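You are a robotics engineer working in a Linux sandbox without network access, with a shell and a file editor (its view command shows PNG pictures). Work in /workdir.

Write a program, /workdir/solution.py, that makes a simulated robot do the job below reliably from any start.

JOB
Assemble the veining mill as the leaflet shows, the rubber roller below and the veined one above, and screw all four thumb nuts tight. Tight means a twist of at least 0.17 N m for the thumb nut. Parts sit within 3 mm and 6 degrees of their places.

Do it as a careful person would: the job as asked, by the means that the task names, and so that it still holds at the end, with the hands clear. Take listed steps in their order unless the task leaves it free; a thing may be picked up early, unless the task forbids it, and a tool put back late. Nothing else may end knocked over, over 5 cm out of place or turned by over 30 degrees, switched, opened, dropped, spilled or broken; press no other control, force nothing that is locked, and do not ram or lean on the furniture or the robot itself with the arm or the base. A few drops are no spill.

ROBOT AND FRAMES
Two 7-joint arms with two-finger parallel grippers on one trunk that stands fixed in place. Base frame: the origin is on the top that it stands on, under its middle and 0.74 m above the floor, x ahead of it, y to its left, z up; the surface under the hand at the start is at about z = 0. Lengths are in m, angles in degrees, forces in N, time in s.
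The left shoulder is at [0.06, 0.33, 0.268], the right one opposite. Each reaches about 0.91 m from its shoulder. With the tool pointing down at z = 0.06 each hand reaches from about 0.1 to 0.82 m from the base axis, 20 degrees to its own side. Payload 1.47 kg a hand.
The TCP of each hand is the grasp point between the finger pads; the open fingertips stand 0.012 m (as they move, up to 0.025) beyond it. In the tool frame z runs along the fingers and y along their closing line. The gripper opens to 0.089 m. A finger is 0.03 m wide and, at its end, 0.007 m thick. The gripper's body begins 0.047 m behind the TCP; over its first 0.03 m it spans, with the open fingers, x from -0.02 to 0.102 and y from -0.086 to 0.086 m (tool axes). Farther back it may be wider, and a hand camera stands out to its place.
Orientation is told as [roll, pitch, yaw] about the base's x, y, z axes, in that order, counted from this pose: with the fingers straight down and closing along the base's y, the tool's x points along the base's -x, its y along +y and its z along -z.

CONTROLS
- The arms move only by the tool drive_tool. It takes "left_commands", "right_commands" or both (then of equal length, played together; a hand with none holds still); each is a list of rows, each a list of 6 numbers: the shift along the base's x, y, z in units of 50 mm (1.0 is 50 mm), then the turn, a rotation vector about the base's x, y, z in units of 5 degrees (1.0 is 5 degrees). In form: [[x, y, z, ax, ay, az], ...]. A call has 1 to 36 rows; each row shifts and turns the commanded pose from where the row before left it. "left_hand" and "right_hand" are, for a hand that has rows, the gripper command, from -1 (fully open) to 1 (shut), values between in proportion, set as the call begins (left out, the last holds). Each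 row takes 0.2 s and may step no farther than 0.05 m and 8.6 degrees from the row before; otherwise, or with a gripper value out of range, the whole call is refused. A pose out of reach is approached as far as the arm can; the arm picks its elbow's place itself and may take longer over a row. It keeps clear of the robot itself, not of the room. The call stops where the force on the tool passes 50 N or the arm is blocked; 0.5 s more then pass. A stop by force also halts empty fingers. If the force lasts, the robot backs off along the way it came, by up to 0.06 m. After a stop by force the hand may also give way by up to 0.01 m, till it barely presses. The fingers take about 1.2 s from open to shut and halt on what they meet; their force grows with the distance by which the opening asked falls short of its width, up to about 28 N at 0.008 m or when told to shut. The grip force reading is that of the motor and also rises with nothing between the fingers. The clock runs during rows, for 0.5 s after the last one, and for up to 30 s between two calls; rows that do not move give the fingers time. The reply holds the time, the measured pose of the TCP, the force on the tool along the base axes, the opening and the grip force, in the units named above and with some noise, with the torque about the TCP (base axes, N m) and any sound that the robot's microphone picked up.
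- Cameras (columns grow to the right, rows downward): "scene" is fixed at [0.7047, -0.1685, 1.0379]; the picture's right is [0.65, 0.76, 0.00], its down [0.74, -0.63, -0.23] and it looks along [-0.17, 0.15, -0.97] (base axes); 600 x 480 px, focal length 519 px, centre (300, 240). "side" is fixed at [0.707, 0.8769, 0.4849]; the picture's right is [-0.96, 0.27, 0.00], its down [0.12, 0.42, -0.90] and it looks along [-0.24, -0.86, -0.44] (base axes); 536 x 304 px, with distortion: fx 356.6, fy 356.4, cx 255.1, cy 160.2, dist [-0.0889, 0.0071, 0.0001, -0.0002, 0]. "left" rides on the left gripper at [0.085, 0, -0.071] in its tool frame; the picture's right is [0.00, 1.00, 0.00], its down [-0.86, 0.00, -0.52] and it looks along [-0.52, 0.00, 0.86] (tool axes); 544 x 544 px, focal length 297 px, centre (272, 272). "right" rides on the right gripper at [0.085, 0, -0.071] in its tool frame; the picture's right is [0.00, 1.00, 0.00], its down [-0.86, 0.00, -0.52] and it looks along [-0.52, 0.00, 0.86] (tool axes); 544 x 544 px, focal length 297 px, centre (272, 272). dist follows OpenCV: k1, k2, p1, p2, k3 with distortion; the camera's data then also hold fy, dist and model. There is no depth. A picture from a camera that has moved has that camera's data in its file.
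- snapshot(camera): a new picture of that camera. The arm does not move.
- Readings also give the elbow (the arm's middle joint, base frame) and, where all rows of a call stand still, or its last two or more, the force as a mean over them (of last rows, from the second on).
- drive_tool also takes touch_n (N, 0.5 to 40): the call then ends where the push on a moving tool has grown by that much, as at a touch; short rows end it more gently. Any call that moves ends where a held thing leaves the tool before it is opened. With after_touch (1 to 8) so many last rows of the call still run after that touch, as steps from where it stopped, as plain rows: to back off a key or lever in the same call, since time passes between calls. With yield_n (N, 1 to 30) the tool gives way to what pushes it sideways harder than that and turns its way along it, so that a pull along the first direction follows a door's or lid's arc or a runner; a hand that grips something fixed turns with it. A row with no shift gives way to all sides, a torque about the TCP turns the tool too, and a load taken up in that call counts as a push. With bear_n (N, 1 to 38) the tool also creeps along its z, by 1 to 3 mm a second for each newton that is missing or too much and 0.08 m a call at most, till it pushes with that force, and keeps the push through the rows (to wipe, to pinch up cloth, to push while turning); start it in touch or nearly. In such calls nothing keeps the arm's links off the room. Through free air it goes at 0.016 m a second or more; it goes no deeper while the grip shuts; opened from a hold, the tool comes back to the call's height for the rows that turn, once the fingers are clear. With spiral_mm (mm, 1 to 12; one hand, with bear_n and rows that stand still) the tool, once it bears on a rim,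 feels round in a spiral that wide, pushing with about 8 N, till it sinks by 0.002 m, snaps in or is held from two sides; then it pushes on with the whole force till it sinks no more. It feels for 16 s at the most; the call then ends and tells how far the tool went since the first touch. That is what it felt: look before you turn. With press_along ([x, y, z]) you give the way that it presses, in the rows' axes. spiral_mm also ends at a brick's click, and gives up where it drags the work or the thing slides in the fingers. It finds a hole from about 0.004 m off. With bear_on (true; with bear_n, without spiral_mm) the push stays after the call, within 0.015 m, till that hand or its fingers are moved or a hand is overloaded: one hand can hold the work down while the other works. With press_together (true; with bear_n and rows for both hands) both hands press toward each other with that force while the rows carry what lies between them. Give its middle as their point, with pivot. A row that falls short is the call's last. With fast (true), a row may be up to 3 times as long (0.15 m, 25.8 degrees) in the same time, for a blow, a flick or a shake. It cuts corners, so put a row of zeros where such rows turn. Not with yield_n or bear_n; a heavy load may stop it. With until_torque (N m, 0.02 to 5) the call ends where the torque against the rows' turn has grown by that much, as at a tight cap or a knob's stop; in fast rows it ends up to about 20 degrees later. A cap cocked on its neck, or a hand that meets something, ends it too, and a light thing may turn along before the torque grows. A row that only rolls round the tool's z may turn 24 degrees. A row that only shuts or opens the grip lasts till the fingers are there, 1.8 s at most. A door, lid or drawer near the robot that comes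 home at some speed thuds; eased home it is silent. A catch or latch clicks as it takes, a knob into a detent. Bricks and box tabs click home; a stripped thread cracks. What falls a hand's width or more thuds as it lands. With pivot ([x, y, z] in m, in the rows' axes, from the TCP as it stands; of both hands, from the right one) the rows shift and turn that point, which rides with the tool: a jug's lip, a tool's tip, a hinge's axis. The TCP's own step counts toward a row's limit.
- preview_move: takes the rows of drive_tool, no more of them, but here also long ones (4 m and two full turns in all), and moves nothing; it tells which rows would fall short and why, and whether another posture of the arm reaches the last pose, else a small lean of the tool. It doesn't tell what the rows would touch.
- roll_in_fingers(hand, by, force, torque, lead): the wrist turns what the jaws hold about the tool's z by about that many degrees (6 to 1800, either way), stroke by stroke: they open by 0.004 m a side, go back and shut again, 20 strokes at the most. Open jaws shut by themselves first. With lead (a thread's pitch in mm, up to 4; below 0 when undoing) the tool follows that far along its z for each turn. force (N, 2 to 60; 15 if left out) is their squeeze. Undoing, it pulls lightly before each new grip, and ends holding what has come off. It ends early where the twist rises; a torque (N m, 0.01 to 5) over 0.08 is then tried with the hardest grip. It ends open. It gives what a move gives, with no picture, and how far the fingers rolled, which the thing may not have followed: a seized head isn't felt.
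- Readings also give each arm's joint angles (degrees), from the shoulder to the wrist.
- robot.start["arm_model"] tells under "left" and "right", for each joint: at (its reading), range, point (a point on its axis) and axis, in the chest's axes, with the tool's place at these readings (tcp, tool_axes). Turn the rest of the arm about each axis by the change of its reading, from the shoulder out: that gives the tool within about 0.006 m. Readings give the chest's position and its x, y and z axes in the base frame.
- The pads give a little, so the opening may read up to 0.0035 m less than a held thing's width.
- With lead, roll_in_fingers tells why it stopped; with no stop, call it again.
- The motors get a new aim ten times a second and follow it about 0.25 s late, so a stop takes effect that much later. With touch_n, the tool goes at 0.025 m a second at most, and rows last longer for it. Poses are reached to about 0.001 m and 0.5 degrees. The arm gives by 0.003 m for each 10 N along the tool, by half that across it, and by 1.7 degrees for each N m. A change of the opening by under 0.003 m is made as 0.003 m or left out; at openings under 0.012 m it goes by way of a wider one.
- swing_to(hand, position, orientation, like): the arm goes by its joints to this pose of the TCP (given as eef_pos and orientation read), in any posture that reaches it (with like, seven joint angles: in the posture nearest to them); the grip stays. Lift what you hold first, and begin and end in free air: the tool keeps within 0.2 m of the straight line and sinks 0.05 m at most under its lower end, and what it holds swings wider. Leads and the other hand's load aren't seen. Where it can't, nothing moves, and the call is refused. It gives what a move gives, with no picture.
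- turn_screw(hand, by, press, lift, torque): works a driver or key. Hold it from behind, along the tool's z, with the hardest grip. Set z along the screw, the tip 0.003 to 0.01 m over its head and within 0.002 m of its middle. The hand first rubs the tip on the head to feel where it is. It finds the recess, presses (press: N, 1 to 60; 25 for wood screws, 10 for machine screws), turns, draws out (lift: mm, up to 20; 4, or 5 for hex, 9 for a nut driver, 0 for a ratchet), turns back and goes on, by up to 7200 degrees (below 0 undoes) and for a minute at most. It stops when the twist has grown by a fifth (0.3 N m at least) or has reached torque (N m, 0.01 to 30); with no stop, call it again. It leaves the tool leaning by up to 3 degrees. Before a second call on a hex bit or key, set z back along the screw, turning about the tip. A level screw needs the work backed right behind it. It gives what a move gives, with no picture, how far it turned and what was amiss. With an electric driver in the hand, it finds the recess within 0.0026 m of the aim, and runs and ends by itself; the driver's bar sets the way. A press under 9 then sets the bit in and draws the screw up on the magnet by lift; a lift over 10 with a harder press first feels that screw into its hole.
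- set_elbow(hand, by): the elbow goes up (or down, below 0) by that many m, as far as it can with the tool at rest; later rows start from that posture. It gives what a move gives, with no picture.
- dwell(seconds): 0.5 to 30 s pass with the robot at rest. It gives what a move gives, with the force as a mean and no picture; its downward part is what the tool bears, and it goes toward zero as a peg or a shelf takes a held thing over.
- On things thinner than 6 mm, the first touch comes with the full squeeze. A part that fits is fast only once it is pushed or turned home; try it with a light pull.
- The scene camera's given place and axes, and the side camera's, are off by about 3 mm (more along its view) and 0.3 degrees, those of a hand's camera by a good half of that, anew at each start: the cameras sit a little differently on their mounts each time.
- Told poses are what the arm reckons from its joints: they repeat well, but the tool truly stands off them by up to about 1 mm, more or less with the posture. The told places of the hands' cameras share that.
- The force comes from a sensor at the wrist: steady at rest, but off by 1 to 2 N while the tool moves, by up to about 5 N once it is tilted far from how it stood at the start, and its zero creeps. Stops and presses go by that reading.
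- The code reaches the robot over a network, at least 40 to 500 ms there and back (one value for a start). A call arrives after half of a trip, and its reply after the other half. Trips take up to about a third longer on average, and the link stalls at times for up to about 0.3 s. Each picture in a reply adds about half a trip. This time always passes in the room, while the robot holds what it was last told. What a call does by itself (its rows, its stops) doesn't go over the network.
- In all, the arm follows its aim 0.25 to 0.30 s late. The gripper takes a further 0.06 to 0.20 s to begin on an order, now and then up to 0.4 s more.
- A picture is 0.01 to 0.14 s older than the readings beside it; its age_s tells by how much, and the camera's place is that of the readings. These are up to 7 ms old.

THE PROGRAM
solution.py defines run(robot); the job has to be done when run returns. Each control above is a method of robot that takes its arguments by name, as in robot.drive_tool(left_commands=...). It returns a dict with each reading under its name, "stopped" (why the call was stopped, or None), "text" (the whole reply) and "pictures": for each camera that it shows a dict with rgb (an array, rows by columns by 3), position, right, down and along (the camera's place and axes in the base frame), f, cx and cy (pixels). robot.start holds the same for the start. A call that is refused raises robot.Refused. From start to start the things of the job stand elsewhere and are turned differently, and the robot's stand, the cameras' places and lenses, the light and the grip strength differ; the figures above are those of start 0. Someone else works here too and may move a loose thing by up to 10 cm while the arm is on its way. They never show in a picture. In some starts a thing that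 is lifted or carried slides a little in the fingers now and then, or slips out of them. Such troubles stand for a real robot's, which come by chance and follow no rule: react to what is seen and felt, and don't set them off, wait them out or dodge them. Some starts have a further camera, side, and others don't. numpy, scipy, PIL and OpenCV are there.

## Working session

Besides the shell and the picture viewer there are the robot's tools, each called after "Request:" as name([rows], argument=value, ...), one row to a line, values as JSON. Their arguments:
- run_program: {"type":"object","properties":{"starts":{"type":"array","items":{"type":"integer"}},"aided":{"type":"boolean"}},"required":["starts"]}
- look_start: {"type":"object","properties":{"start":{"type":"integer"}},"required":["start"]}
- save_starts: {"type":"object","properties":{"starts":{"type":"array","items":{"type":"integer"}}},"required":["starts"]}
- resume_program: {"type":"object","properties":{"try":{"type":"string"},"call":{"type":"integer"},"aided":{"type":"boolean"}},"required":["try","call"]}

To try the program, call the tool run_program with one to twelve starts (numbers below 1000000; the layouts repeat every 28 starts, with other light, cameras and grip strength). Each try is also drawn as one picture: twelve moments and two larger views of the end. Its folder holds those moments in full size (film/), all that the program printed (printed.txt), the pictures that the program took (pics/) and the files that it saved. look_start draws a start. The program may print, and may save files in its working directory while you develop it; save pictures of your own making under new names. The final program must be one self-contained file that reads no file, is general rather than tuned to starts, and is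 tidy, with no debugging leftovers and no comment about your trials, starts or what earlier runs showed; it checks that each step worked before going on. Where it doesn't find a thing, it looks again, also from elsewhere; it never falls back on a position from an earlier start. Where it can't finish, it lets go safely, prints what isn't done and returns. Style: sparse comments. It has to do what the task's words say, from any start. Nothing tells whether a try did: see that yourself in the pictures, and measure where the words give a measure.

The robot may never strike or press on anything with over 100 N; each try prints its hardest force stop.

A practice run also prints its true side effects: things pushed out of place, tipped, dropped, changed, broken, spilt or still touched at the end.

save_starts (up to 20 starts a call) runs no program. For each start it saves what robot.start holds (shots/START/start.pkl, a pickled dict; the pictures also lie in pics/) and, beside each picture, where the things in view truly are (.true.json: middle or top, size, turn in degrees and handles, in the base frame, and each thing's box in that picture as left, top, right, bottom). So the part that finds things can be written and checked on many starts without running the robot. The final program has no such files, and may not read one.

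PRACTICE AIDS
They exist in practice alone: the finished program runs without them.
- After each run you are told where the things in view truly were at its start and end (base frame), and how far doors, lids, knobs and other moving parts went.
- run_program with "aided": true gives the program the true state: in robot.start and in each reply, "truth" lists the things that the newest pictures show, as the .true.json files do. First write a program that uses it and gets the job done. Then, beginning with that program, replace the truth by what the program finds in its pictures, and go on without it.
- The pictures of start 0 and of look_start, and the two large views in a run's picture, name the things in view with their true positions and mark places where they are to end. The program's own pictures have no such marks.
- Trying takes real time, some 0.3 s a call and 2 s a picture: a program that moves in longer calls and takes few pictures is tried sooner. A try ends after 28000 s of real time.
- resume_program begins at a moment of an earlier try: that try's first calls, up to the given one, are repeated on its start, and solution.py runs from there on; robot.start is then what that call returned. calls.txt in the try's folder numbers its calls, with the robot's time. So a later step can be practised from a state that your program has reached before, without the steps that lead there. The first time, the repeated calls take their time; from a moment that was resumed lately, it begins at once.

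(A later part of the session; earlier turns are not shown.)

Request:
run_program(starts=[28,29,30,31,32,35,39,40,44,49,50,55], aided=true)

```text
start 28: the program crashed; ended at 8 s after 3 calls; force stops 0; side effects: none; picture: runs/010_start28/film.png
truly, at the start (base frame, m): feed plate middle [0.475, -0.294, 0.036], turned 54.0 degrees; bottom bearing middle [0.613, 0.19, 0.022], turned -36.0 degrees; middle bearing middle [0.368, 0.407, 0.03], turned 125.0 degrees; top bearing middle [0.327, 0.062, 0.02], turned 36.0 degrees; spring pad middle [0.522, 0.117, 0.015], turned -145.0 degrees; yoke bar middle [0.634, 0.345, 0.014], turned -22.0 degrees; feed plate middle [0.602, 0.082, 0.036], turned 34.0 degrees; bottom bearing middle [0.56, 0.425, 0.022], turned 114.0 degrees; middle bearing middle [0.393, 0.202, 0.03], turned 99.0 degrees; top bearing middle [0.321, 0.198, 0.02], turned -13.0 degrees; spring pad middle [0.292, 0.318, 0.015], turned 29.0 degrees; yoke bar middle [0.433, 0.385, 0.014], turned 36.0 degrees; rubber roller middle [0.478, -0.129, 0.029], turned -4.0 degrees; veined roller middle [0.622, -0.225, 0.033], turned 103.0 degrees; thumb nut middle [0.579, 0.34, 0.017], turned 158.0 degrees; thumb nut middle [0.311, 0.366, 0.017], turned -17.0 degrees
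truly, at the end (base frame, m): feed plate middle [0.475, -0.294, 0.036], turned 54.0 degrees; bottom bearing middle [0.613, 0.19, 0.022], turned -36.0 degrees; middle bearing middle [0.368, 0.407, 0.03], turned 125.0 degrees; top bearing middle [0.327, 0.062, 0.02], turned 36.0 degrees; spring pad middle [0.522, 0.117, 0.015], turned -145.0 degrees; yoke bar middle [0.634, 0.345, 0.014], turned -22.0 degrees; feed plate middle [0.602, 0.082, 0.036], turned 34.0 degrees; bottom bearing middle [0.56, 0.425, 0.022], turned 114.0 degrees; middle bearing middle [0.393, 0.202, 0.03], turned 99.0 degrees; top bearing middle [0.321, 0.198, 0.02], turned -13.0 degrees; spring pad middle [0.292, 0.318, 0.015], turned 29.0 degrees; yoke bar middle [0.433, 0.385, 0.014], turned 36.0 degrees; rubber roller middle [0.478, -0.129, 0.029], turned -4.0 degrees; veined roller middle [0.622, -0.225, 0.033], turned 103.0 degrees; thumb nut middle [0.579, 0.34, 0.017], turned 158.0 degrees; thumb nut middle [0.311, 0.366, 0.017], turned -17.0 degrees
Traceback (most recent call last):
  File "solution.py", line 483, in run
    sw(L,cam([x,y,0.30],180,8)); snap(L,('survey',))
                                 ~~~~^^^^^^^^^^^^^^^
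  File "solution.py", line 453, in snap
    a.look(); p=dict(latest['pictures'][a.name]); p['rgb']=cv2.imencode('.png',p['rgb'])[1]
    ~~~~~~^^
  File "solution.py", line 441, in look
    T = self.pose
        ^^^^^^^^^
  File "solution.py", line 355, in pose
    T = shift(self.read("eef_pos"))
              ~~~~~~~~~^^^^^^^^^^^
  File "solution.py", line 351, in read
    return np.array(self.latest[f"{self.name}_{what}"], float)
                    ~~~~~~~~~~~^^^^^^^^^^^^^^^^^^^^^^^
KeyError: 'left_eef_pos'

start 29: the program crashed; ended at 8 s after 3 calls; force stops 0; side effects: none; picture: runs/010_start29/film.png
truly, at the start (base frame, m): feed plate middle [0.626, -0.137, 0.036], turned -62.0 degrees; bottom bearing middle [0.619, 0.334, 0.022], turned -180.0 degrees; middle bearing middle [0.523, 0.379, 0.03], turned 65.0 degrees; top bearing middle [0.346, 0.434, 0.017], turned -150.0 degrees; spring pad middle [0.382, 0.352, 0.015], turned -80.0 degrees; yoke bar middle [0.518, 0.048, 0.014], turned 172.0 degrees; feed plate middle [0.355, 0.265, 0.036], turned 115.0 degrees; bottom bearing middle [0.278, 0.266, 0.02], turned 136.0 degrees; middle bearing middle [0.275, 0.339, 0.026], turned 67.0 degrees; top bearing middle [0.611, 0.219, 0.02], turned 171.0 degrees; spring pad middle [0.451, 0.339, 0.015], turned 101.0 degrees; yoke bar middle [0.298, 0.437, 0.012], turned -12.0 degrees; rubber roller middle [0.535, -0.245, 0.033], turned 90.0 degrees; veined roller middle [0.373, -0.303, 0.033], turned 99.0 degrees; thumb nut middle [0.455, 0.444, 0.012], turned 176.0 degrees; thumb nut middle [0.645, 0.038, 0.009], turned 35.0 degrees
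truly, at the end (base frame, m): feed plate middle [0.626, -0.137, 0.036], turned -62.0 degrees; bottom bearing middle [0.619, 0.334, 0.022], turned -180.0 degrees; middle bearing middle [0.523, 0.379, 0.03], turned 65.0 degrees; top bearing middle [0.346, 0.434, 0.017], turned -150.0 degrees; spring pad middle [0.382, 0.352, 0.015], turned -80.0 degrees; yoke bar middle [0.518, 0.048, 0.014], turned 172.0 degrees; feed plate middle [0.355, 0.265, 0.036], turned 115.0 degrees; bottom bearing middle [0.278, 0.266, 0.02], turned 136.0 degrees; middle bearing middle [0.275, 0.339, 0.026], turned 67.0 degrees; top bearing middle [0.611, 0.219, 0.02], turned 171.0 degrees; spring pad middle [0.451, 0.339, 0.015], turned 101.0 degrees; yoke bar middle [0.298, 0.437, 0.012], turned -12.0 degrees; rubber roller middle [0.535, -0.245, 0.033], turned 90.0 degrees; veined roller middle [0.373, -0.303, 0.033], turned 99.0 degrees; thumb nut middle [0.455, 0.444, 0.012], turned 176.0 degrees; thumb nut middle [0.645, 0.038, 0.009], turned 35.0 degrees
Traceback (most recent call last):
  File "solution.py", line 483, in run
    sw(L,cam([x,y,0.30],180,8)); snap(L,('survey',))
                                 ~~~~^^^^^^^^^^^^^^^
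  File "solution.py", line 453, in snap
    a.look(); p=dict(latest['pictures'][a.name]); p['rgb']=cv2.imencode('.png',p['rgb'])[1]
    ~~~~~~^^
  File "solution.py", line 441, in look
    T = self.pose
        ^^^^^^^^^
  File "solution.py", line 355, in pose
    T = shift(self.read("eef_pos"))
              ~~~~~~~~~^^^^^^^^^^^
  File "solution.py", line 351, in read
    return np.array(self.latest[f"{self.name}_{what}"], float)
                    ~~~~~~~~~~~^^^^^^^^^^^^^^^^^^^^^^^
KeyError: 'left_eef_pos'

start 30: the program crashed; ended at 7 s after 3 calls; force stops 0; side effects: none; picture: runs/010_start30/film.png
truly, at the start (base frame, m): feed plate middle [0.348, -0.243, 0.036], turned 167.0 degrees; bottom bearing middle [0.508, 0.289, 0.022], turned -68.0 degrees; middle bearing middle [0.429, 0.209, 0.03], turned -109.0 degrees; top bearing middle [0.431, 0.16, 0.02], turned -119.0 degrees; spring pad middle [0.626, 0.248, 0.015], turned -42.0 degrees; yoke bar middle [0.336, 0.182, 0.014], turned 5.0 degrees; feed plate middle [0.611, 0.063, 0.036], turned -133.0 degrees; bottom bearing middle [0.584, 0.296, 0.022], turned 111.0 degrees; middle bearing middle [0.404, 0.267, 0.03], turned -173.0 degrees; top bearing middle [0.298, 0.389, 0.02], turned -117.0 degrees; spring pad middle [0.515, 0.42, 0.015], turned -92.0 degrees; yoke bar middle [0.6, 0.41, 0.014], turned -86.0 degrees; rubber roller middle [0.579, -0.164, 0.029], turned 119.0 degrees; veined roller middle [0.46, -0.321, 0.029], turned -92.0 degrees; thumb nut middle [0.324, 0.269, 0.017], turned -152.0 degrees; thumb nut middle [0.356, 0.444, 0.012], turned -179.0 degrees
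truly, at the end (base frame, m): feed plate middle [0.348, -0.243, 0.036], turned 167.0 degrees; bottom bearing middle [0.508, 0.289, 0.022], turned -68.0 degrees; middle bearing middle [0.429, 0.209, 0.03], turned -109.0 degrees; top bearing middle [0.431, 0.16, 0.02], turned -119.0 degrees; spring pad middle [0.626, 0.248, 0.015], turned -42.0 degrees; yoke bar middle [0.336, 0.182, 0.014], turned 5.0 degrees; feed plate middle [0.611, 0.063, 0.036], turned -133.0 degrees; bottom bearing middle [0.584, 0.296, 0.022], turned 111.0 degrees; middle bearing middle [0.404, 0.267, 0.03], turned -173.0 degrees; top bearing middle [0.298, 0.389, 0.02], turned -117.0 degrees; spring pad middle [0.515, 0.42, 0.015], turned -92.0 degrees; yoke bar middle [0.6, 0.41, 0.014], turned -86.0 degrees; rubber roller middle [0.579, -0.164, 0.029], turned 119.0 degrees; veined roller middle [0.46, -0.321, 0.029], turned -92.0 degrees; thumb nut middle [0.324, 0.269, 0.017], turned -152.0 degrees; thumb nut middle [0.356, 0.444, 0.012], turned -179.0 degrees
Traceback (most recent call last):
  File "solution.py", line 483, in run
    sw(L,cam([x,y,0.30],180,8)); snap(L,('survey',))
                                 ~~~~^^^^^^^^^^^^^^^
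  File "solution.py", line 453, in snap
    a.look(); p=dict(latest['pictures'][a.name]); p['rgb']=cv2.imencode('.png',p['rgb'])[1]
    ~~~~~~^^
  File "solution.py", line 441, in look
    T = self.pose
        ^^^^^^^^^
  File "solution.py", line 355, in pose
    T = shift(self.read("eef_pos"))
              ~~~~~~~~~^^^^^^^^^^^
  File "solution.py", line 351, in read
    return np.array(self.latest[f"{self.name}_{what}"], float)
                    ~~~~~~~~~~~^^^^^^^^^^^^^^^^^^^^^^^
KeyError: 'left_eef_pos'

start 31: the program crashed; ended at 7 s after 3 calls; force stops 0; side effects: none; picture: runs/010_start31/film.png
truly, at the start (base frame, m): feed plate middle [0.411, -0.114, 0.036], turned -24.0 degrees; bottom bearing middle [0.606, 0.391, 0.022], turned -27.0 degrees; middle bearing middle [0.524, 0.15, 0.03], turned -138.0 degrees; top bearing middle [0.634, 0.203, 0.02], turned -27.0 degrees; spring pad middle [0.497, 0.32, 0.015], turned 43.0 degrees; yoke bar middle [0.305, 0.296, 0.014], turned -73.0 degrees; feed plate middle [0.536, 0.392, 0.036], turned -49.0 degrees; bottom bearing middle [0.412, 0.388, 0.022], turned 36.0 degrees; middle bearing middle [0.537, 0.052, 0.03], turned -1.0 degrees; top bearing middle [0.399, 0.161, 0.02], turned -54.0 degrees; spring pad middle [0.445, 0.445, 0.008], turned 12.0 degrees; yoke bar middle [0.322, 0.403, 0.014], turned -30.0 degrees; rubber roller middle [0.594, -0.243, 0.029], turned 67.0 degrees; veined roller middle [0.428, -0.261, 0.033], turned 136.0 degrees; thumb nut middle [0.331, 0.174, 0.017], turned 51.0 degrees; thumb nut middle [0.451, 0.331, 0.017], turned -121.0 degrees
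truly, at the end (base frame, m): feed plate middle [0.411, -0.114, 0.036], turned -24.0 degrees; bottom bearing middle [0.606, 0.391, 0.022], turned -27.0 degrees; middle bearing middle [0.524, 0.15, 0.03], turned -138.0 degrees; top bearing middle [0.634, 0.203, 0.02], turned -27.0 degrees; spring pad middle [0.497, 0.32, 0.015], turned 43.0 degrees; yoke bar middle [0.305, 0.296, 0.014], turned -73.0 degrees; feed plate middle [0.536, 0.392, 0.036], turned -49.0 degrees; bottom bearing middle [0.412, 0.388, 0.022], turned 36.0 degrees; middle bearing middle [0.537, 0.052, 0.03], turned -1.0 degrees; top bearing middle [0.399, 0.161, 0.02], turned -54.0 degrees; spring pad middle [0.445, 0.445, 0.008], turned 12.0 degrees; yoke bar middle [0.322, 0.403, 0.014], turned -30.0 degrees; rubber roller middle [0.594, -0.243, 0.029], turned 67.0 degrees; veined roller middle [0.428, -0.261, 0.033], turned 136.0 degrees; thumb nut middle [0.331, 0.174, 0.017], turned 51.0 degrees; thumb nut middle [0.451, 0.331, 0.017], turned -121.0 degrees
Traceback (most recent call last):
  File "solution.py", line 483, in run
    sw(L,cam([x,y,0.30],180,8)); snap(L,('survey',))
                                 ~~~~^^^^^^^^^^^^^^^
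  File "solution.py", line 453, in snap
    a.look(); p=dict(latest['pictures'][a.name]); p['rgb']=cv2.imencode('.png',p['rgb'])[1]
    ~~~~~~^^
  File "solution.py", line 441, in look
    T = self.pose
        ^^^^^^^^^
  File "solution.py", line 355, in pose
    T = shift(self.read("eef_pos"))
              ~~~~~~~~~^^^^^^^^^^^
  File "solution.py", line 351, in read
    return np.array(self.latest[f"{self.name}_{what}"], float)
                    ~~~~~~~~~~~^^^^^^^^^^^^^^^^^^^^^^^
KeyError: 'left_eef_pos'

start 32: the program crashed; ended at 7 s after 3 calls; force stops 0; side effects: none; picture: runs/010_start32/film.png
truly, at the start (base frame, m): feed plate middle [0.566, 0.196, 0.036], turned -76.0 degrees; bottom bearing middle [0.516, 0.323, 0.022], turned 93.0 degrees; middle bearing middle [0.639, 0.289, 0.026], turned -103.0 degrees; top bearing middle [0.431, 0.236, 0.02], turned -92.0 degrees; spring pad middle [0.625, 0.166, 0.015], turned 99.0 degrees; yoke bar middle [0.317, 0.265, 0.014], turned -73.0 degrees; feed plate middle [0.599, -0.103, 0.036], turned -155.0 degrees; bottom bearing middle [0.35, 0.385, 0.022], turned 137.0 degrees; middle bearing middle [0.326, 0.198, 0.03], turned 117.0 degrees; top bearing middle [0.536, 0.444, 0.015], turned -88.0 degrees; spring pad middle [0.269, 0.379, 0.008], turned 165.0 degrees; yoke bar middle [0.398, 0.424, 0.014], turned 4.0 degrees; rubber roller middle [0.592, -0.304, 0.029], turned -67.0 degrees; veined roller middle [0.453, -0.166, 0.033], turned 90.0 degrees; thumb nut middle [0.356, 0.327, 0.017], turned 83.0 degrees; thumb nut middle [0.627, 0.392, 0.017], turned 106.0 degrees
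truly, at the end (base frame, m): feed plate middle [0.566, 0.196, 0.036], turned -76.0 degrees; bottom bearing middle [0.516, 0.323, 0.022], turned 93.0 degrees; middle bearing middle [0.639, 0.289, 0.026], turned -103.0 degrees; top bearing middle [0.431, 0.236, 0.02], turned -92.0 degrees; spring pad middle [0.625, 0.166, 0.015], turned 99.0 degrees; yoke bar middle [0.317, 0.265, 0.014], turned -73.0 degrees; feed plate middle [0.599, -0.103, 0.036], turned -155.0 degrees; bottom bearing middle [0.35, 0.385, 0.022], turned 137.0 degrees; middle bearing middle [0.326, 0.198, 0.03], turned 117.0 degrees; top bearing middle [0.536, 0.444, 0.015], turned -88.0 degrees; spring pad middle [0.269, 0.379, 0.008], turned 165.0 degrees; yoke bar middle [0.398, 0.424, 0.014], turned 4.0 degrees; rubber roller middle [0.592, -0.304, 0.029], turned -67.0 degrees; veined roller middle [0.453, -0.166, 0.033], turned 90.0 degrees; thumb nut middle [0.356, 0.327, 0.017], turned 83.0 degrees; thumb nut middle [0.627, 0.392, 0.017], turned 106.0 degrees
Traceback (most recent call last):
  File "solution.py", line 483, in run
    sw(L,cam([x,y,0.30],180,8)); snap(L,('survey',))
                                 ~~~~^^^^^^^^^^^^^^^
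  File "solution.py", line 453, in snap
    a.look(); p=dict(latest['pictures'][a.name]); p['rgb']=cv2.imencode('.png',p['rgb'])[1]
    ~~~~~~^^
  File "solution.py", line 441, in look
    T = self.pose
        ^^^^^^^^^
  File "solution.py", line 355, in pose
    T = shift(self.read("eef_pos"))
              ~~~~~~~~~^^^^^^^^^^^
  File "solution.py", line 351, in read
    return np.array(self.latest[f"{self.name}_{what}"], float)
                    ~~~~~~~~~~~^^^^^^^^^^^^^^^^^^^^^^^
KeyError: 'left_eef_pos'

start 35: the program crashed; ended at 7 s after 3 calls; force stops 0; side effects: none; picture: runs/010_start35/film.png
truly, at the start (base frame, m): feed plate middle [0.626, -0.023, 0.036], turned 104.0 degrees; bottom bearing middle [0.59, -0.123, 0.022], turned -52.0 degrees; middle bearing middle [0.535, -0.021, 0.03], turned 117.0 degrees; top bearing middle [0.579, 0.265, 0.02], turned -17.0 degrees; spring pad middle [0.31, 0.023, 0.015], turned -18.0 degrees; yoke bar middle [0.448, 0.376, 0.014], turned 178.0 degrees; feed plate middle [0.6, 0.063, 0.036], turned 167.0 degrees; bottom bearing middle [0.336, 0.239, 0.022], turned -53.0 degrees; middle bearing middle [0.547, 0.13, 0.03], turned -9.0 degrees; top bearing middle [0.486, 0.379, 0.02], turned -179.0 degrees; spring pad middle [0.632, 0.326, 0.015], turned 47.0 degrees; yoke bar middle [0.386, 0.441, 0.009], turned 37.0 degrees; rubber roller middle [0.486, -0.324, 0.029], turned -87.0 degrees; veined roller middle [0.415, -0.234, 0.043], turned 90.0 degrees; thumb nut middle [0.517, 0.187, 0.017], turned -138.0 degrees; thumb nut middle [0.448, 0.187, 0.017], turned -58.0 degrees
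truly, at the end (base frame, m): feed plate middle [0.626, -0.023, 0.036], turned 104.0 degrees; bottom bearing middle [0.59, -0.123, 0.022], turned -52.0 degrees; middle bearing middle [0.535, -0.021, 0.03], turned 117.0 degrees; top bearing middle [0.579, 0.265, 0.02], turned -17.0 degrees; spring pad middle [0.31, 0.023, 0.015], turned -18.0 degrees; yoke bar middle [0.448, 0.376, 0.014], turned 178.0 degrees; feed plate middle [0.6, 0.063, 0.036], turned 167.0 degrees; bottom bearing middle [0.336, 0.239, 0.022], turned -53.0 degrees; middle bearing middle [0.547, 0.13, 0.03], turned -9.0 degrees; top bearing middle [0.486, 0.379, 0.02], turned -179.0 degrees; spring pad middle [0.632, 0.326, 0.015], turned 47.0 degrees; yoke bar middle [0.386, 0.441, 0.009], turned 37.0 degrees; rubber roller middle [0.486, -0.324, 0.029], turned -87.0 degrees; veined roller middle [0.415, -0.234, 0.043], turned 90.0 degrees; thumb nut middle [0.517, 0.187, 0.017], turned -138.0 degrees; thumb nut middle [0.448, 0.187, 0.017], turned -58.0 degrees
Traceback (most recent call last):
  File "solution.py", line 483, in run
    sw(L,cam([x,y,0.30],180,8)); snap(L,('survey',))
                                 ~~~~^^^^^^^^^^^^^^^
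  File "solution.py", line 453, in snap
    a.look(); p=dict(latest['pictures'][a.name]); p['rgb']=cv2.imencode('.png',p['rgb'])[1]
    ~~~~~~^^
  File "solution.py", line 441, in look
    T = self.pose
        ^^^^^^^^^
  File "solution.py", line 355, in pose
    T = shift(self.read("eef_pos"))
              ~~~~~~~~~^^^^^^^^^^^
  File "solution.py", line 351, in read
    return np.array(self.latest[f"{self.name}_{what}"], float)
                    ~~~~~~~~~~~^^^^^^^^^^^^^^^^^^^^^^^
KeyError: 'left_eef_pos'

start 39: the program crashed; ended at 9 s after 3 calls; force stops 0; side effects: none; picture: runs/010_start39/film.png
truly, at the start (base frame, m): feed plate middle [0.55, -0.047, 0.036], turned 90.0 degrees; bottom bearing middle [0.633, 0.377, 0.022], turned -50.0 degrees; middle bearing middle [0.595, -0.144, 0.03], turned 22.0 degrees; top bearing middle [0.465, 0.242, 0.02], turned 110.0 degrees; spring pad middle [0.314, 0.094, 0.015], turned 131.0 degrees; yoke bar middle [0.506, 0.437, 0.011], turned 100.0 degrees; feed plate middle [0.61, 0.103, 0.036], turned 53.0 degrees; bottom bearing middle [0.34, 0.168, 0.022], turned -107.0 degrees; middle bearing middle [0.394, 0.243, 0.03], turned -65.0 degrees; top bearing middle [0.439, 0.36, 0.02], turned 172.0 degrees; spring pad middle [0.49, 0.159, 0.015], turned 132.0 degrees; yoke bar middle [0.284, 0.408, 0.013], turned 44.0 degrees; rubber roller middle [0.566, -0.267, 0.029], turned -169.0 degrees; veined roller middle [0.382, -0.28, 0.033], turned 56.0 degrees; thumb nut middle [0.525, 0.299, 0.017], turned -175.0 degrees; thumb nut middle [0.407, 0.182, 0.017], turned 22.0 degrees
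truly, at the end (base frame, m): feed plate middle [0.55, -0.047, 0.036], turned 90.0 degrees; bottom bearing middle [0.633, 0.377, 0.022], turned -50.0 degrees; middle bearing middle [0.595, -0.144, 0.03], turned 22.0 degrees; top bearing middle [0.465, 0.242, 0.02], turned 110.0 degrees; spring pad middle [0.314, 0.094, 0.015], turned 131.0 degrees; yoke bar middle [0.506, 0.437, 0.011], turned 100.0 degrees; feed plate middle [0.61, 0.103, 0.036], turned 53.0 degrees; bottom bearing middle [0.34, 0.168, 0.022], turned -107.0 degrees; middle bearing middle [0.394, 0.243, 0.03], turned -65.0 degrees; top bearing middle [0.439, 0.36, 0.02], turned 172.0 degrees; spring pad middle [0.49, 0.159, 0.015], turned 132.0 degrees; yoke bar middle [0.284, 0.408, 0.013], turned 44.0 degrees; rubber roller middle [0.566, -0.267, 0.029], turned -169.0 degrees; veined roller middle [0.382, -0.28, 0.033], turned 56.0 degrees; thumb nut middle [0.525, 0.299, 0.017], turned -175.0 degrees; thumb nut middle [0.407, 0.182, 0.017], turned 22.0 degrees
Traceback (most recent call last):
  File "solution.py", line 483, in run
    sw(L,cam([x,y,0.30],180,8)); snap(L,('survey',))
                                 ~~~~^^^^^^^^^^^^^^^
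  File "solution.py", line 453, in snap
    a.look(); p=dict(latest['pictures'][a.name]); p['rgb']=cv2.imencode('.png',p['rgb'])[1]
    ~~~~~~^^
  File "solution.py", line 441, in look
    T = self.pose
        ^^^^^^^^^
  File "solution.py", line 355, in pose
    T = shift(self.read("eef_pos"))
              ~~~~~~~~~^^^^^^^^^^^
  File "solution.py", line 351, in read
    return np.array(self.latest[f"{self.name}_{what}"], float)
                    ~~~~~~~~~~~^^^^^^^^^^^^^^^^^^^^^^^
KeyError: 'left_eef_pos'

start 40: the program crashed; ended at 8 s after 3 calls; force stops 0; side effects: none; picture: runs/010_start40/film.png
truly, at the start (base frame, m): feed plate middle [0.549, -0.02, 0.036], turned -166.0 degrees; bottom bearing middle [0.568, 0.275, 0.022], turned -160.0 degrees; middle bearing middle [0.433, 0.371, 0.03], turned 1.0 degrees; top bearing middle [0.55, 0.153, 0.02], turned 24.0 degrees; spring pad middle [0.623, 0.259, 0.015], turned -139.0 degrees; yoke bar middle [0.461, 0.155, 0.014], turned 167.0 degrees; feed plate middle [0.622, 0.12, 0.036], turned -109.0 degrees; bottom bearing middle [0.504, 0.227, 0.022], turned -50.0 degrees; middle bearing middle [0.342, 0.187, 0.03], turned 138.0 degrees; top bearing middle [0.284, 0.28, 0.017], turned -106.0 degrees; spring pad middle [0.629, 0.211, 0.015], turned 51.0 degrees; yoke bar middle [0.299, 0.373, 0.014], turned 162.0 degrees; rubber roller middle [0.582, -0.13, 0.029], turned 160.0 degrees; veined roller middle [0.415, -0.234, 0.043], turned 90.0 degrees; thumb nut middle [0.404, 0.439, 0.011], turned -73.0 degrees; thumb nut middle [0.423, 0.271, 0.017], turned -124.0 degrees
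truly, at the end (base frame, m): feed plate middle [0.549, -0.02, 0.036], turned -166.0 degrees; bottom bearing middle [0.568, 0.275, 0.022], turned -160.0 degrees; middle bearing middle [0.433, 0.371, 0.03], turned 1.0 degrees; top bearing middle [0.55, 0.153, 0.02], turned 24.0 degrees; spring pad middle [0.623, 0.259, 0.015], turned -139.0 degrees; yoke bar middle [0.461, 0.155, 0.014], turned 167.0 degrees; feed plate middle [0.622, 0.12, 0.036], turned -109.0 degrees; bottom bearing middle [0.504, 0.227, 0.022], turned -50.0 degrees; middle bearing middle [0.342, 0.187, 0.03], turned 138.0 degrees; top bearing middle [0.284, 0.28, 0.017], turned -106.0 degrees; spring pad middle [0.629, 0.211, 0.015], turned 51.0 degrees; yoke bar middle [0.299, 0.373, 0.014], turned 162.0 degrees; rubber roller middle [0.582, -0.13, 0.029], turned 160.0 degrees; veined roller middle [0.415, -0.234, 0.043], turned 90.0 degrees; thumb nut middle [0.404, 0.439, 0.011], turned -73.0 degrees; thumb nut middle [0.423, 0.271, 0.017], turned -124.0 degrees
Traceback (most recent call last):
  File "solution.py", line 483, in run
    sw(L,cam([x,y,0.30],180,8)); snap(L,('survey',))
                                 ~~~~^^^^^^^^^^^^^^^
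  File "solution.py", line 453, in snap
    a.look(); p=dict(latest['pictures'][a.name]); p['rgb']=cv2.imencode('.png',p['rgb'])[1]
    ~~~~~~^^
  File "solution.py", line 441, in look
    T = self.pose
        ^^^^^^^^^
  File "solution.py", line 355, in pose
    T = shift(self.read("eef_pos"))
              ~~~~~~~~~^^^^^^^^^^^
  File "solution.py", line 351, in read
    return np.array(self.latest[f"{self.name}_{what}"], float)
                    ~~~~~~~~~~~^^^^^^^^^^^^^^^^^^^^^^^
KeyError: 'left_eef_pos'

start 44: the program crashed; ended at 7 s after 3 calls; force stops 0; side effects: none; picture: runs/010_start44/film.png
truly, at the start (base frame, m): feed plate middle [0.55, -0.116, 0.036], turned 88.0 degrees; bottom bearing middle [0.605, 0.17, 0.022], turned -156.0 degrees; middle bearing middle [0.493, 0.433, 0.026], turned 1.0 degrees; top bearing middle [0.319, -0.041, 0.02], turned 3.0 degrees; spring pad middle [0.449, 0.35, 0.015], turned -142.0 degrees; yoke bar middle [0.365, 0.356, 0.014], turned 24.0 degrees; feed plate middle [0.611, -0.112, 0.036], turned 97.0 degrees; bottom bearing middle [0.642, 0.082, 0.02], turned 113.0 degrees; middle bearing middle [0.275, 0.334, 0.027], turned -134.0 degrees; top bearing middle [0.555, 0.29, 0.02], turned -40.0 degrees; spring pad middle [0.52, 0.119, 0.015], turned -90.0 degrees; yoke bar middle [0.61, 0.424, 0.014], turned -126.0 degrees; rubber roller middle [0.608, -0.366, 0.029], turned 23.0 degrees; veined roller middle [0.36, -0.261, 0.033], turned -159.0 degrees; thumb nut middle [0.557, 0.155, 0.017], turned -74.0 degrees; thumb nut middle [0.477, 0.282, 0.017], turned -167.0 degrees
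truly, at the end (base frame, m): feed plate middle [0.55, -0.116, 0.036], turned 88.0 degrees; bottom bearing middle [0.605, 0.17, 0.022], turned -156.0 degrees; middle bearing middle [0.493, 0.433, 0.026], turned 1.0 degrees; top bearing middle [0.319, -0.041, 0.02], turned 3.0 degrees; spring pad middle [0.449, 0.35, 0.015], turned -142.0 degrees; yoke bar middle [0.365, 0.356, 0.014], turned 24.0 degrees; feed plate middle [0.611, -0.112, 0.036], turned 97.0 degrees; bottom bearing middle [0.642, 0.082, 0.02], turned 113.0 degrees; middle bearing middle [0.275, 0.334, 0.027], turned -134.0 degrees; top bearing middle [0.555, 0.29, 0.02], turned -40.0 degrees; spring pad middle [0.52, 0.119, 0.015], turned -90.0 degrees; yoke bar middle [0.61, 0.424, 0.014], turned -126.0 degrees; rubber roller middle [0.608, -0.366, 0.029], turned 23.0 degrees; veined roller middle [0.36, -0.261, 0.033], turned -159.0 degrees; thumb nut middle [0.557, 0.155, 0.017], turned -74.0 degrees; thumb nut middle [0.477, 0.282, 0.017], turned -167.0 degrees
Traceback (most recent call last):
  File "solution.py", line 483, in run
    sw(L,cam([x,y,0.30],180,8)); snap(L,('survey',))
                                 ~~~~^^^^^^^^^^^^^^^
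  File "solution.py", line 453, in snap
    a.look(); p=dict(latest['pictures'][a.name]); p['rgb']=cv2.imencode('.png',p['rgb'])[1]
    ~~~~~~^^
  File "solution.py", line 441, in look
    T = self.pose
        ^^^^^^^^^
  File "solution.py", line 355, in pose
    T = shift(self.read("eef_pos"))
              ~~~~~~~~~^^^^^^^^^^^
  File "solution.py", line 351, in read
    return np.array(self.latest[f"{self.name}_{what}"], float)
                    ~~~~~~~~~~~^^^^^^^^^^^^^^^^^^^^^^^
KeyError: 'left_eef_pos'

start 49: the program crashed; ended at 8 s after 3 calls; force stops 0; side effects: none; picture: runs/010_start49/film.png
truly, at the start (base frame, m): feed plate middle [0.541, -0.056, 0.036], turned 125.0 degrees; bottom bearing middle [0.382, -0.103, 0.022], turned -132.0 degrees; middle bearing middle [0.615, 0.055, 0.03], turned -34.0 degrees; top bearing middle [0.658, 0.373, 0.012], turned -143.0 degrees; spring pad middle [0.536, 0.383, 0.015], turned 150.0 degrees; yoke bar middle [0.289, 0.311, 0.014], turned 4.0 degrees; feed plate middle [0.544, 0.116, 0.036], turned 68.0 degrees; bottom bearing middle [0.642, -0.022, 0.02], turned -139.0 degrees; middle bearing middle [0.443, 0.365, 0.03], turned -174.0 degrees; top bearing middle [0.323, -0.027, 0.02], turned -164.0 degrees; spring pad middle [0.354, 0.13, 0.015], turned -23.0 degrees; yoke bar middle [0.483, 0.228, 0.014], turned 98.0 degrees; rubber roller middle [0.581, -0.245, 0.029], turned 166.0 degrees; veined roller middle [0.365, -0.262, 0.033], turned -167.0 degrees; thumb nut middle [0.327, 0.219, 0.017], turned 51.0 degrees; thumb nut middle [0.552, 0.313, 0.017], turned 102.0 degrees
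truly, at the end (base frame, m): feed plate middle [0.541, -0.056, 0.036], turned 125.0 degrees; bottom bearing middle [0.382, -0.103, 0.022], turned -132.0 degrees; middle bearing middle [0.615, 0.055, 0.03], turned -34.0 degrees; top bearing middle [0.658, 0.373, 0.012], turned -143.0 degrees; spring pad middle [0.536, 0.383, 0.015], turned 150.0 degrees; yoke bar middle [0.289, 0.311, 0.014], turned 4.0 degrees; feed plate middle [0.544, 0.116, 0.036], turned 68.0 degrees; bottom bearing middle [0.642, -0.022, 0.02], turned -139.0 degrees; middle bearing middle [0.443, 0.365, 0.03], turned -174.0 degrees; top bearing middle [0.323, -0.027, 0.02], turned -164.0 degrees; spring pad middle [0.354, 0.13, 0.015], turned -23.0 degrees; yoke bar middle [0.483, 0.228, 0.014], turned 98.0 degrees; rubber roller middle [0.581, -0.245, 0.029], turned 166.0 degrees; veined roller middle [0.365, -0.262, 0.033], turned -167.0 degrees; thumb nut middle [0.327, 0.219, 0.017], turned 51.0 degrees; thumb nut middle [0.552, 0.313, 0.017], turned 102.0 degrees
Traceback (most recent call last):
  File "solution.py", line 483, in run
    sw(L,cam([x,y,0.30],180,8)); snap(L,('survey',))
                                 ~~~~^^^^^^^^^^^^^^^
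  File "solution.py", line 453, in snap
    a.look(); p=dict(latest['pictures'][a.name]); p['rgb']=cv2.imencode('.png',p['rgb'])[1]
    ~~~~~~^^
  File "solution.py", line 441, in look
    T = self.pose
        ^^^^^^^^^
  File "solution.py", line 355, in pose
    T = shift(self.read("eef_pos"))
              ~~~~~~~~~^^^^^^^^^^^
  File "solution.py", line 351, in read
    return np.array(self.latest[f"{self.name}_{what}"], float)
                    ~~~~~~~~~~~^^^^^^^^^^^^^^^^^^^^^^^
KeyError: 'left_eef_pos'

start 50: the program crashed; ended at 8 s after 3 calls; force stops 0; side effects: none; picture: runs/010_start50/film.png
truly, at the start (base frame, m): feed plate middle [0.334, -0.195, 0.036], turned 56.0 degrees; bottom bearing middle [0.633, 0.061, 0.022], turned -62.0 degrees; middle bearing middle [0.633, -0.023, 0.03], turned 21.0 degrees; top bearing middle [0.562, 0.296, 0.02], turned 38.0 degrees; spring pad middle [0.635, 0.141, 0.015], turned -11.0 degrees; yoke bar middle [0.612, 0.442, 0.009], turned -79.0 degrees; feed plate middle [0.405, 0.2, 0.036], turned 53.0 degrees; bottom bearing middle [0.482, 0.445, 0.017], turned 73.0 degrees; middle bearing middle [0.634, 0.279, 0.03], turned -55.0 degrees; top bearing middle [0.277, 0.304, 0.017], turned 109.0 degrees; spring pad middle [0.307, 0.409, 0.015], turned -123.0 degrees; yoke bar middle [0.449, 0.324, 0.014], turned -102.0 degrees; rubber roller middle [0.553, -0.144, 0.029], turned -31.0 degrees; veined roller middle [0.415, -0.234, 0.043], turned 90.0 degrees; thumb nut middle [0.567, 0.129, 0.017], turned 91.0 degrees; thumb nut middle [0.497, 0.132, 0.017], turned 96.0 degrees
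truly, at the end (base frame, m): feed plate middle [0.334, -0.195, 0.036], turned 56.0 degrees; bottom bearing middle [0.633, 0.061, 0.022], turned -62.0 degrees; middle bearing middle [0.633, -0.023, 0.03], turned 21.0 degrees; top bearing middle [0.562, 0.296, 0.02], turned 38.0 degrees; spring pad middle [0.635, 0.141, 0.015], turned -11.0 degrees; yoke bar middle [0.612, 0.442, 0.009], turned -79.0 degrees; feed plate middle [0.405, 0.2, 0.036], turned 53.0 degrees; bottom bearing middle [0.482, 0.445, 0.017], turned 73.0 degrees; middle bearing middle [0.634, 0.279, 0.03], turned -55.0 degrees; top bearing middle [0.277, 0.304, 0.017], turned 109.0 degrees; spring pad middle [0.307, 0.409, 0.015], turned -123.0 degrees; yoke bar middle [0.449, 0.324, 0.014], turned -102.0 degrees; rubber roller middle [0.553, -0.144, 0.029], turned -31.0 degrees; veined roller middle [0.415, -0.234, 0.043], turned 90.0 degrees; thumb nut middle [0.567, 0.129, 0.017], turned 91.0 degrees; thumb nut middle [0.497, 0.132, 0.017], turned 96.0 degrees
Traceback (most recent call last):
  File "solution.py", line 483, in run
    sw(L,cam([x,y,0.30],180,8)); snap(L,('survey',))
                                 ~~~~^^^^^^^^^^^^^^^
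  File "solution.py", line 453, in snap
    a.look(); p=dict(latest['pictures'][a.name]); p['rgb']=cv2.imencode('.png',p['rgb'])[1]
    ~~~~~~^^
  File "solution.py", line 441, in look
    T = self.pose
        ^^^^^^^^^
  File "solution.py", line 355, in pose
    T = shift(self.read("eef_pos"))
              ~~~~~~~~~^^^^^^^^^^^
  File "solution.py", line 351, in read
    return np.array(self.latest[f"{self.name}_{what}"], float)
                    ~~~~~~~~~~~^^^^^^^^^^^^^^^^^^^^^^^
KeyError: 'left_eef_pos'

start 55: the program crashed; ended at 7 s after 3 calls; force stops 0; side effects: none; picture: runs/010_start55/film.png
truly, at the start (base frame, m): feed plate middle [0.598, -0.234, 0.036], turned -87.0 degrees; bottom bearing middle [0.543, 0.451, 0.012], turned -110.0 degrees; middle bearing middle [0.383, 0.212, 0.03], turned 46.0 degrees; top bearing middle [0.528, -0.09, 0.02], turned 172.0 degrees; spring pad middle [0.526, 0.01, 0.015], turned -113.0 degrees; yoke bar middle [0.307, 0.364, 0.014], turned -5.0 degrees; feed plate middle [0.536, 0.237, 0.036], turned -122.0 degrees; bottom bearing middle [0.547, 0.149, 0.022], turned -77.0 degrees; middle bearing middle [0.618, 0.292, 0.03], turned 23.0 degrees; top bearing middle [0.615, 0.221, 0.02], turned -81.0 degrees; spring pad middle [0.327, 0.085, 0.015], turned -147.0 degrees; yoke bar middle [0.435, 0.416, 0.014], turned 140.0 degrees; rubber roller middle [0.562, -0.369, 0.029], turned -13.0 degrees; veined roller middle [0.392, -0.249, 0.033], turned -2.0 degrees; thumb nut middle [0.606, 0.15, 0.017], turned -150.0 degrees; thumb nut middle [0.399, 0.152, 0.017], turned 140.0 degrees
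truly, at the end (base frame, m): feed plate middle [0.598, -0.234, 0.036], turned -87.0 degrees; bottom bearing middle [0.543, 0.451, 0.012], turned -110.0 degrees; middle bearing middle [0.383, 0.212, 0.03], turned 46.0 degrees; top bearing middle [0.528, -0.09, 0.02], turned 172.0 degrees; spring pad middle [0.526, 0.01, 0.015], turned -113.0 degrees; yoke bar middle [0.307, 0.364, 0.014], turned -5.0 degrees; feed plate middle [0.536, 0.237, 0.036], turned -122.0 degrees; bottom bearing middle [0.547, 0.149, 0.022], turned -77.0 degrees; middle bearing middle [0.618, 0.292, 0.03], turned 23.0 degrees; top bearing middle [0.615, 0.221, 0.02], turned -81.0 degrees; spring pad middle [0.327, 0.085, 0.015], turned -147.0 degrees; yoke bar middle [0.435, 0.416, 0.014], turned 140.0 degrees; rubber roller middle [0.562, -0.369, 0.029], turned -13.0 degrees; veined roller middle [0.392, -0.249, 0.033], turned -2.0 degrees; thumb nut middle [0.606, 0.15, 0.017], turned -150.0 degrees; thumb nut middle [0.399, 0.152, 0.017], turned 140.0 degrees
Traceback (most recent call last):
  File "solution.py", line 483, in run
    sw(L,cam([x,y,0.30],180,8)); snap(L,('survey',))
                                 ~~~~^^^^^^^^^^^^^^^
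  File "solution.py", line 453, in snap
    a.look(); p=dict(latest['pictures'][a.name]); p['rgb']=cv2.imencode('.png',p['rgb'])[1]
    ~~~~~~^^
  File "solution.py", line 441, in look
    T = self.pose
        ^^^^^^^^^
  File "solution.py", line 355, in pose
    T = shift(self.read("eef_pos"))
              ~~~~~~~~~^^^^^^^^^^^
  File "solution.py", line 351, in read
    return np.array(self.latest[f"{self.name}_{what}"], float)
                    ~~~~~~~~~~~^^^^^^^^^^^^^^^^^^^^^^^
KeyError: 'left_eef_pos'
```

```bash
cd /workdir; ls -la --time-style=full-iso runs/010*/solution.py runs/010*/film.png | awk '{print $7,$9}'
```

```text
00:00:00.000000000 runs/010_start28/film.png
04:26:03.817790257 runs/010_start28/solution.py
00:00:00.000000000 runs/010_start29/film.png
04:25:28.664463363 runs/010_start29/solution.py
00:00:00.000000000 runs/010_start30/film.png
04:25:45.237612775 runs/010_start30/solution.py
00:00:00.000000000 runs/010_start31/film.png
04:25:46.122915212 runs/010_start31/solution.py
00:00:00.000000000 runs/010_start32/film.png
04:25:47.106834663 runs/010_start32/solution.py
00:00:00.000000000 runs/010_start35/film.png
04:25:45.466674321 runs/010_start35/solution.py
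00:00:00.000000000 runs/010_start39/film.png
04:25:28.537422060 runs/010_start39/solution.py
00:00:00.000000000 runs/010_start40/film.png
04:25:28.307520594 runs/010_start40/solution.py
00:00:00.000000000 runs/010_start44/film.png
04:25:29.307702984 runs/010_start44/solution.py
00:00:00.000000000 runs/010_start49/film.png
04:26:02.619144669 runs/010_start49/solution.py
00:00:00.000000000 runs/010_start50/film.png
04:26:03.267792500 runs/010_start50/solution.py
00:00:00.000000000 runs/010_start55/film.png
04:26:02.343530795 runs/010_start55/solution.py
```

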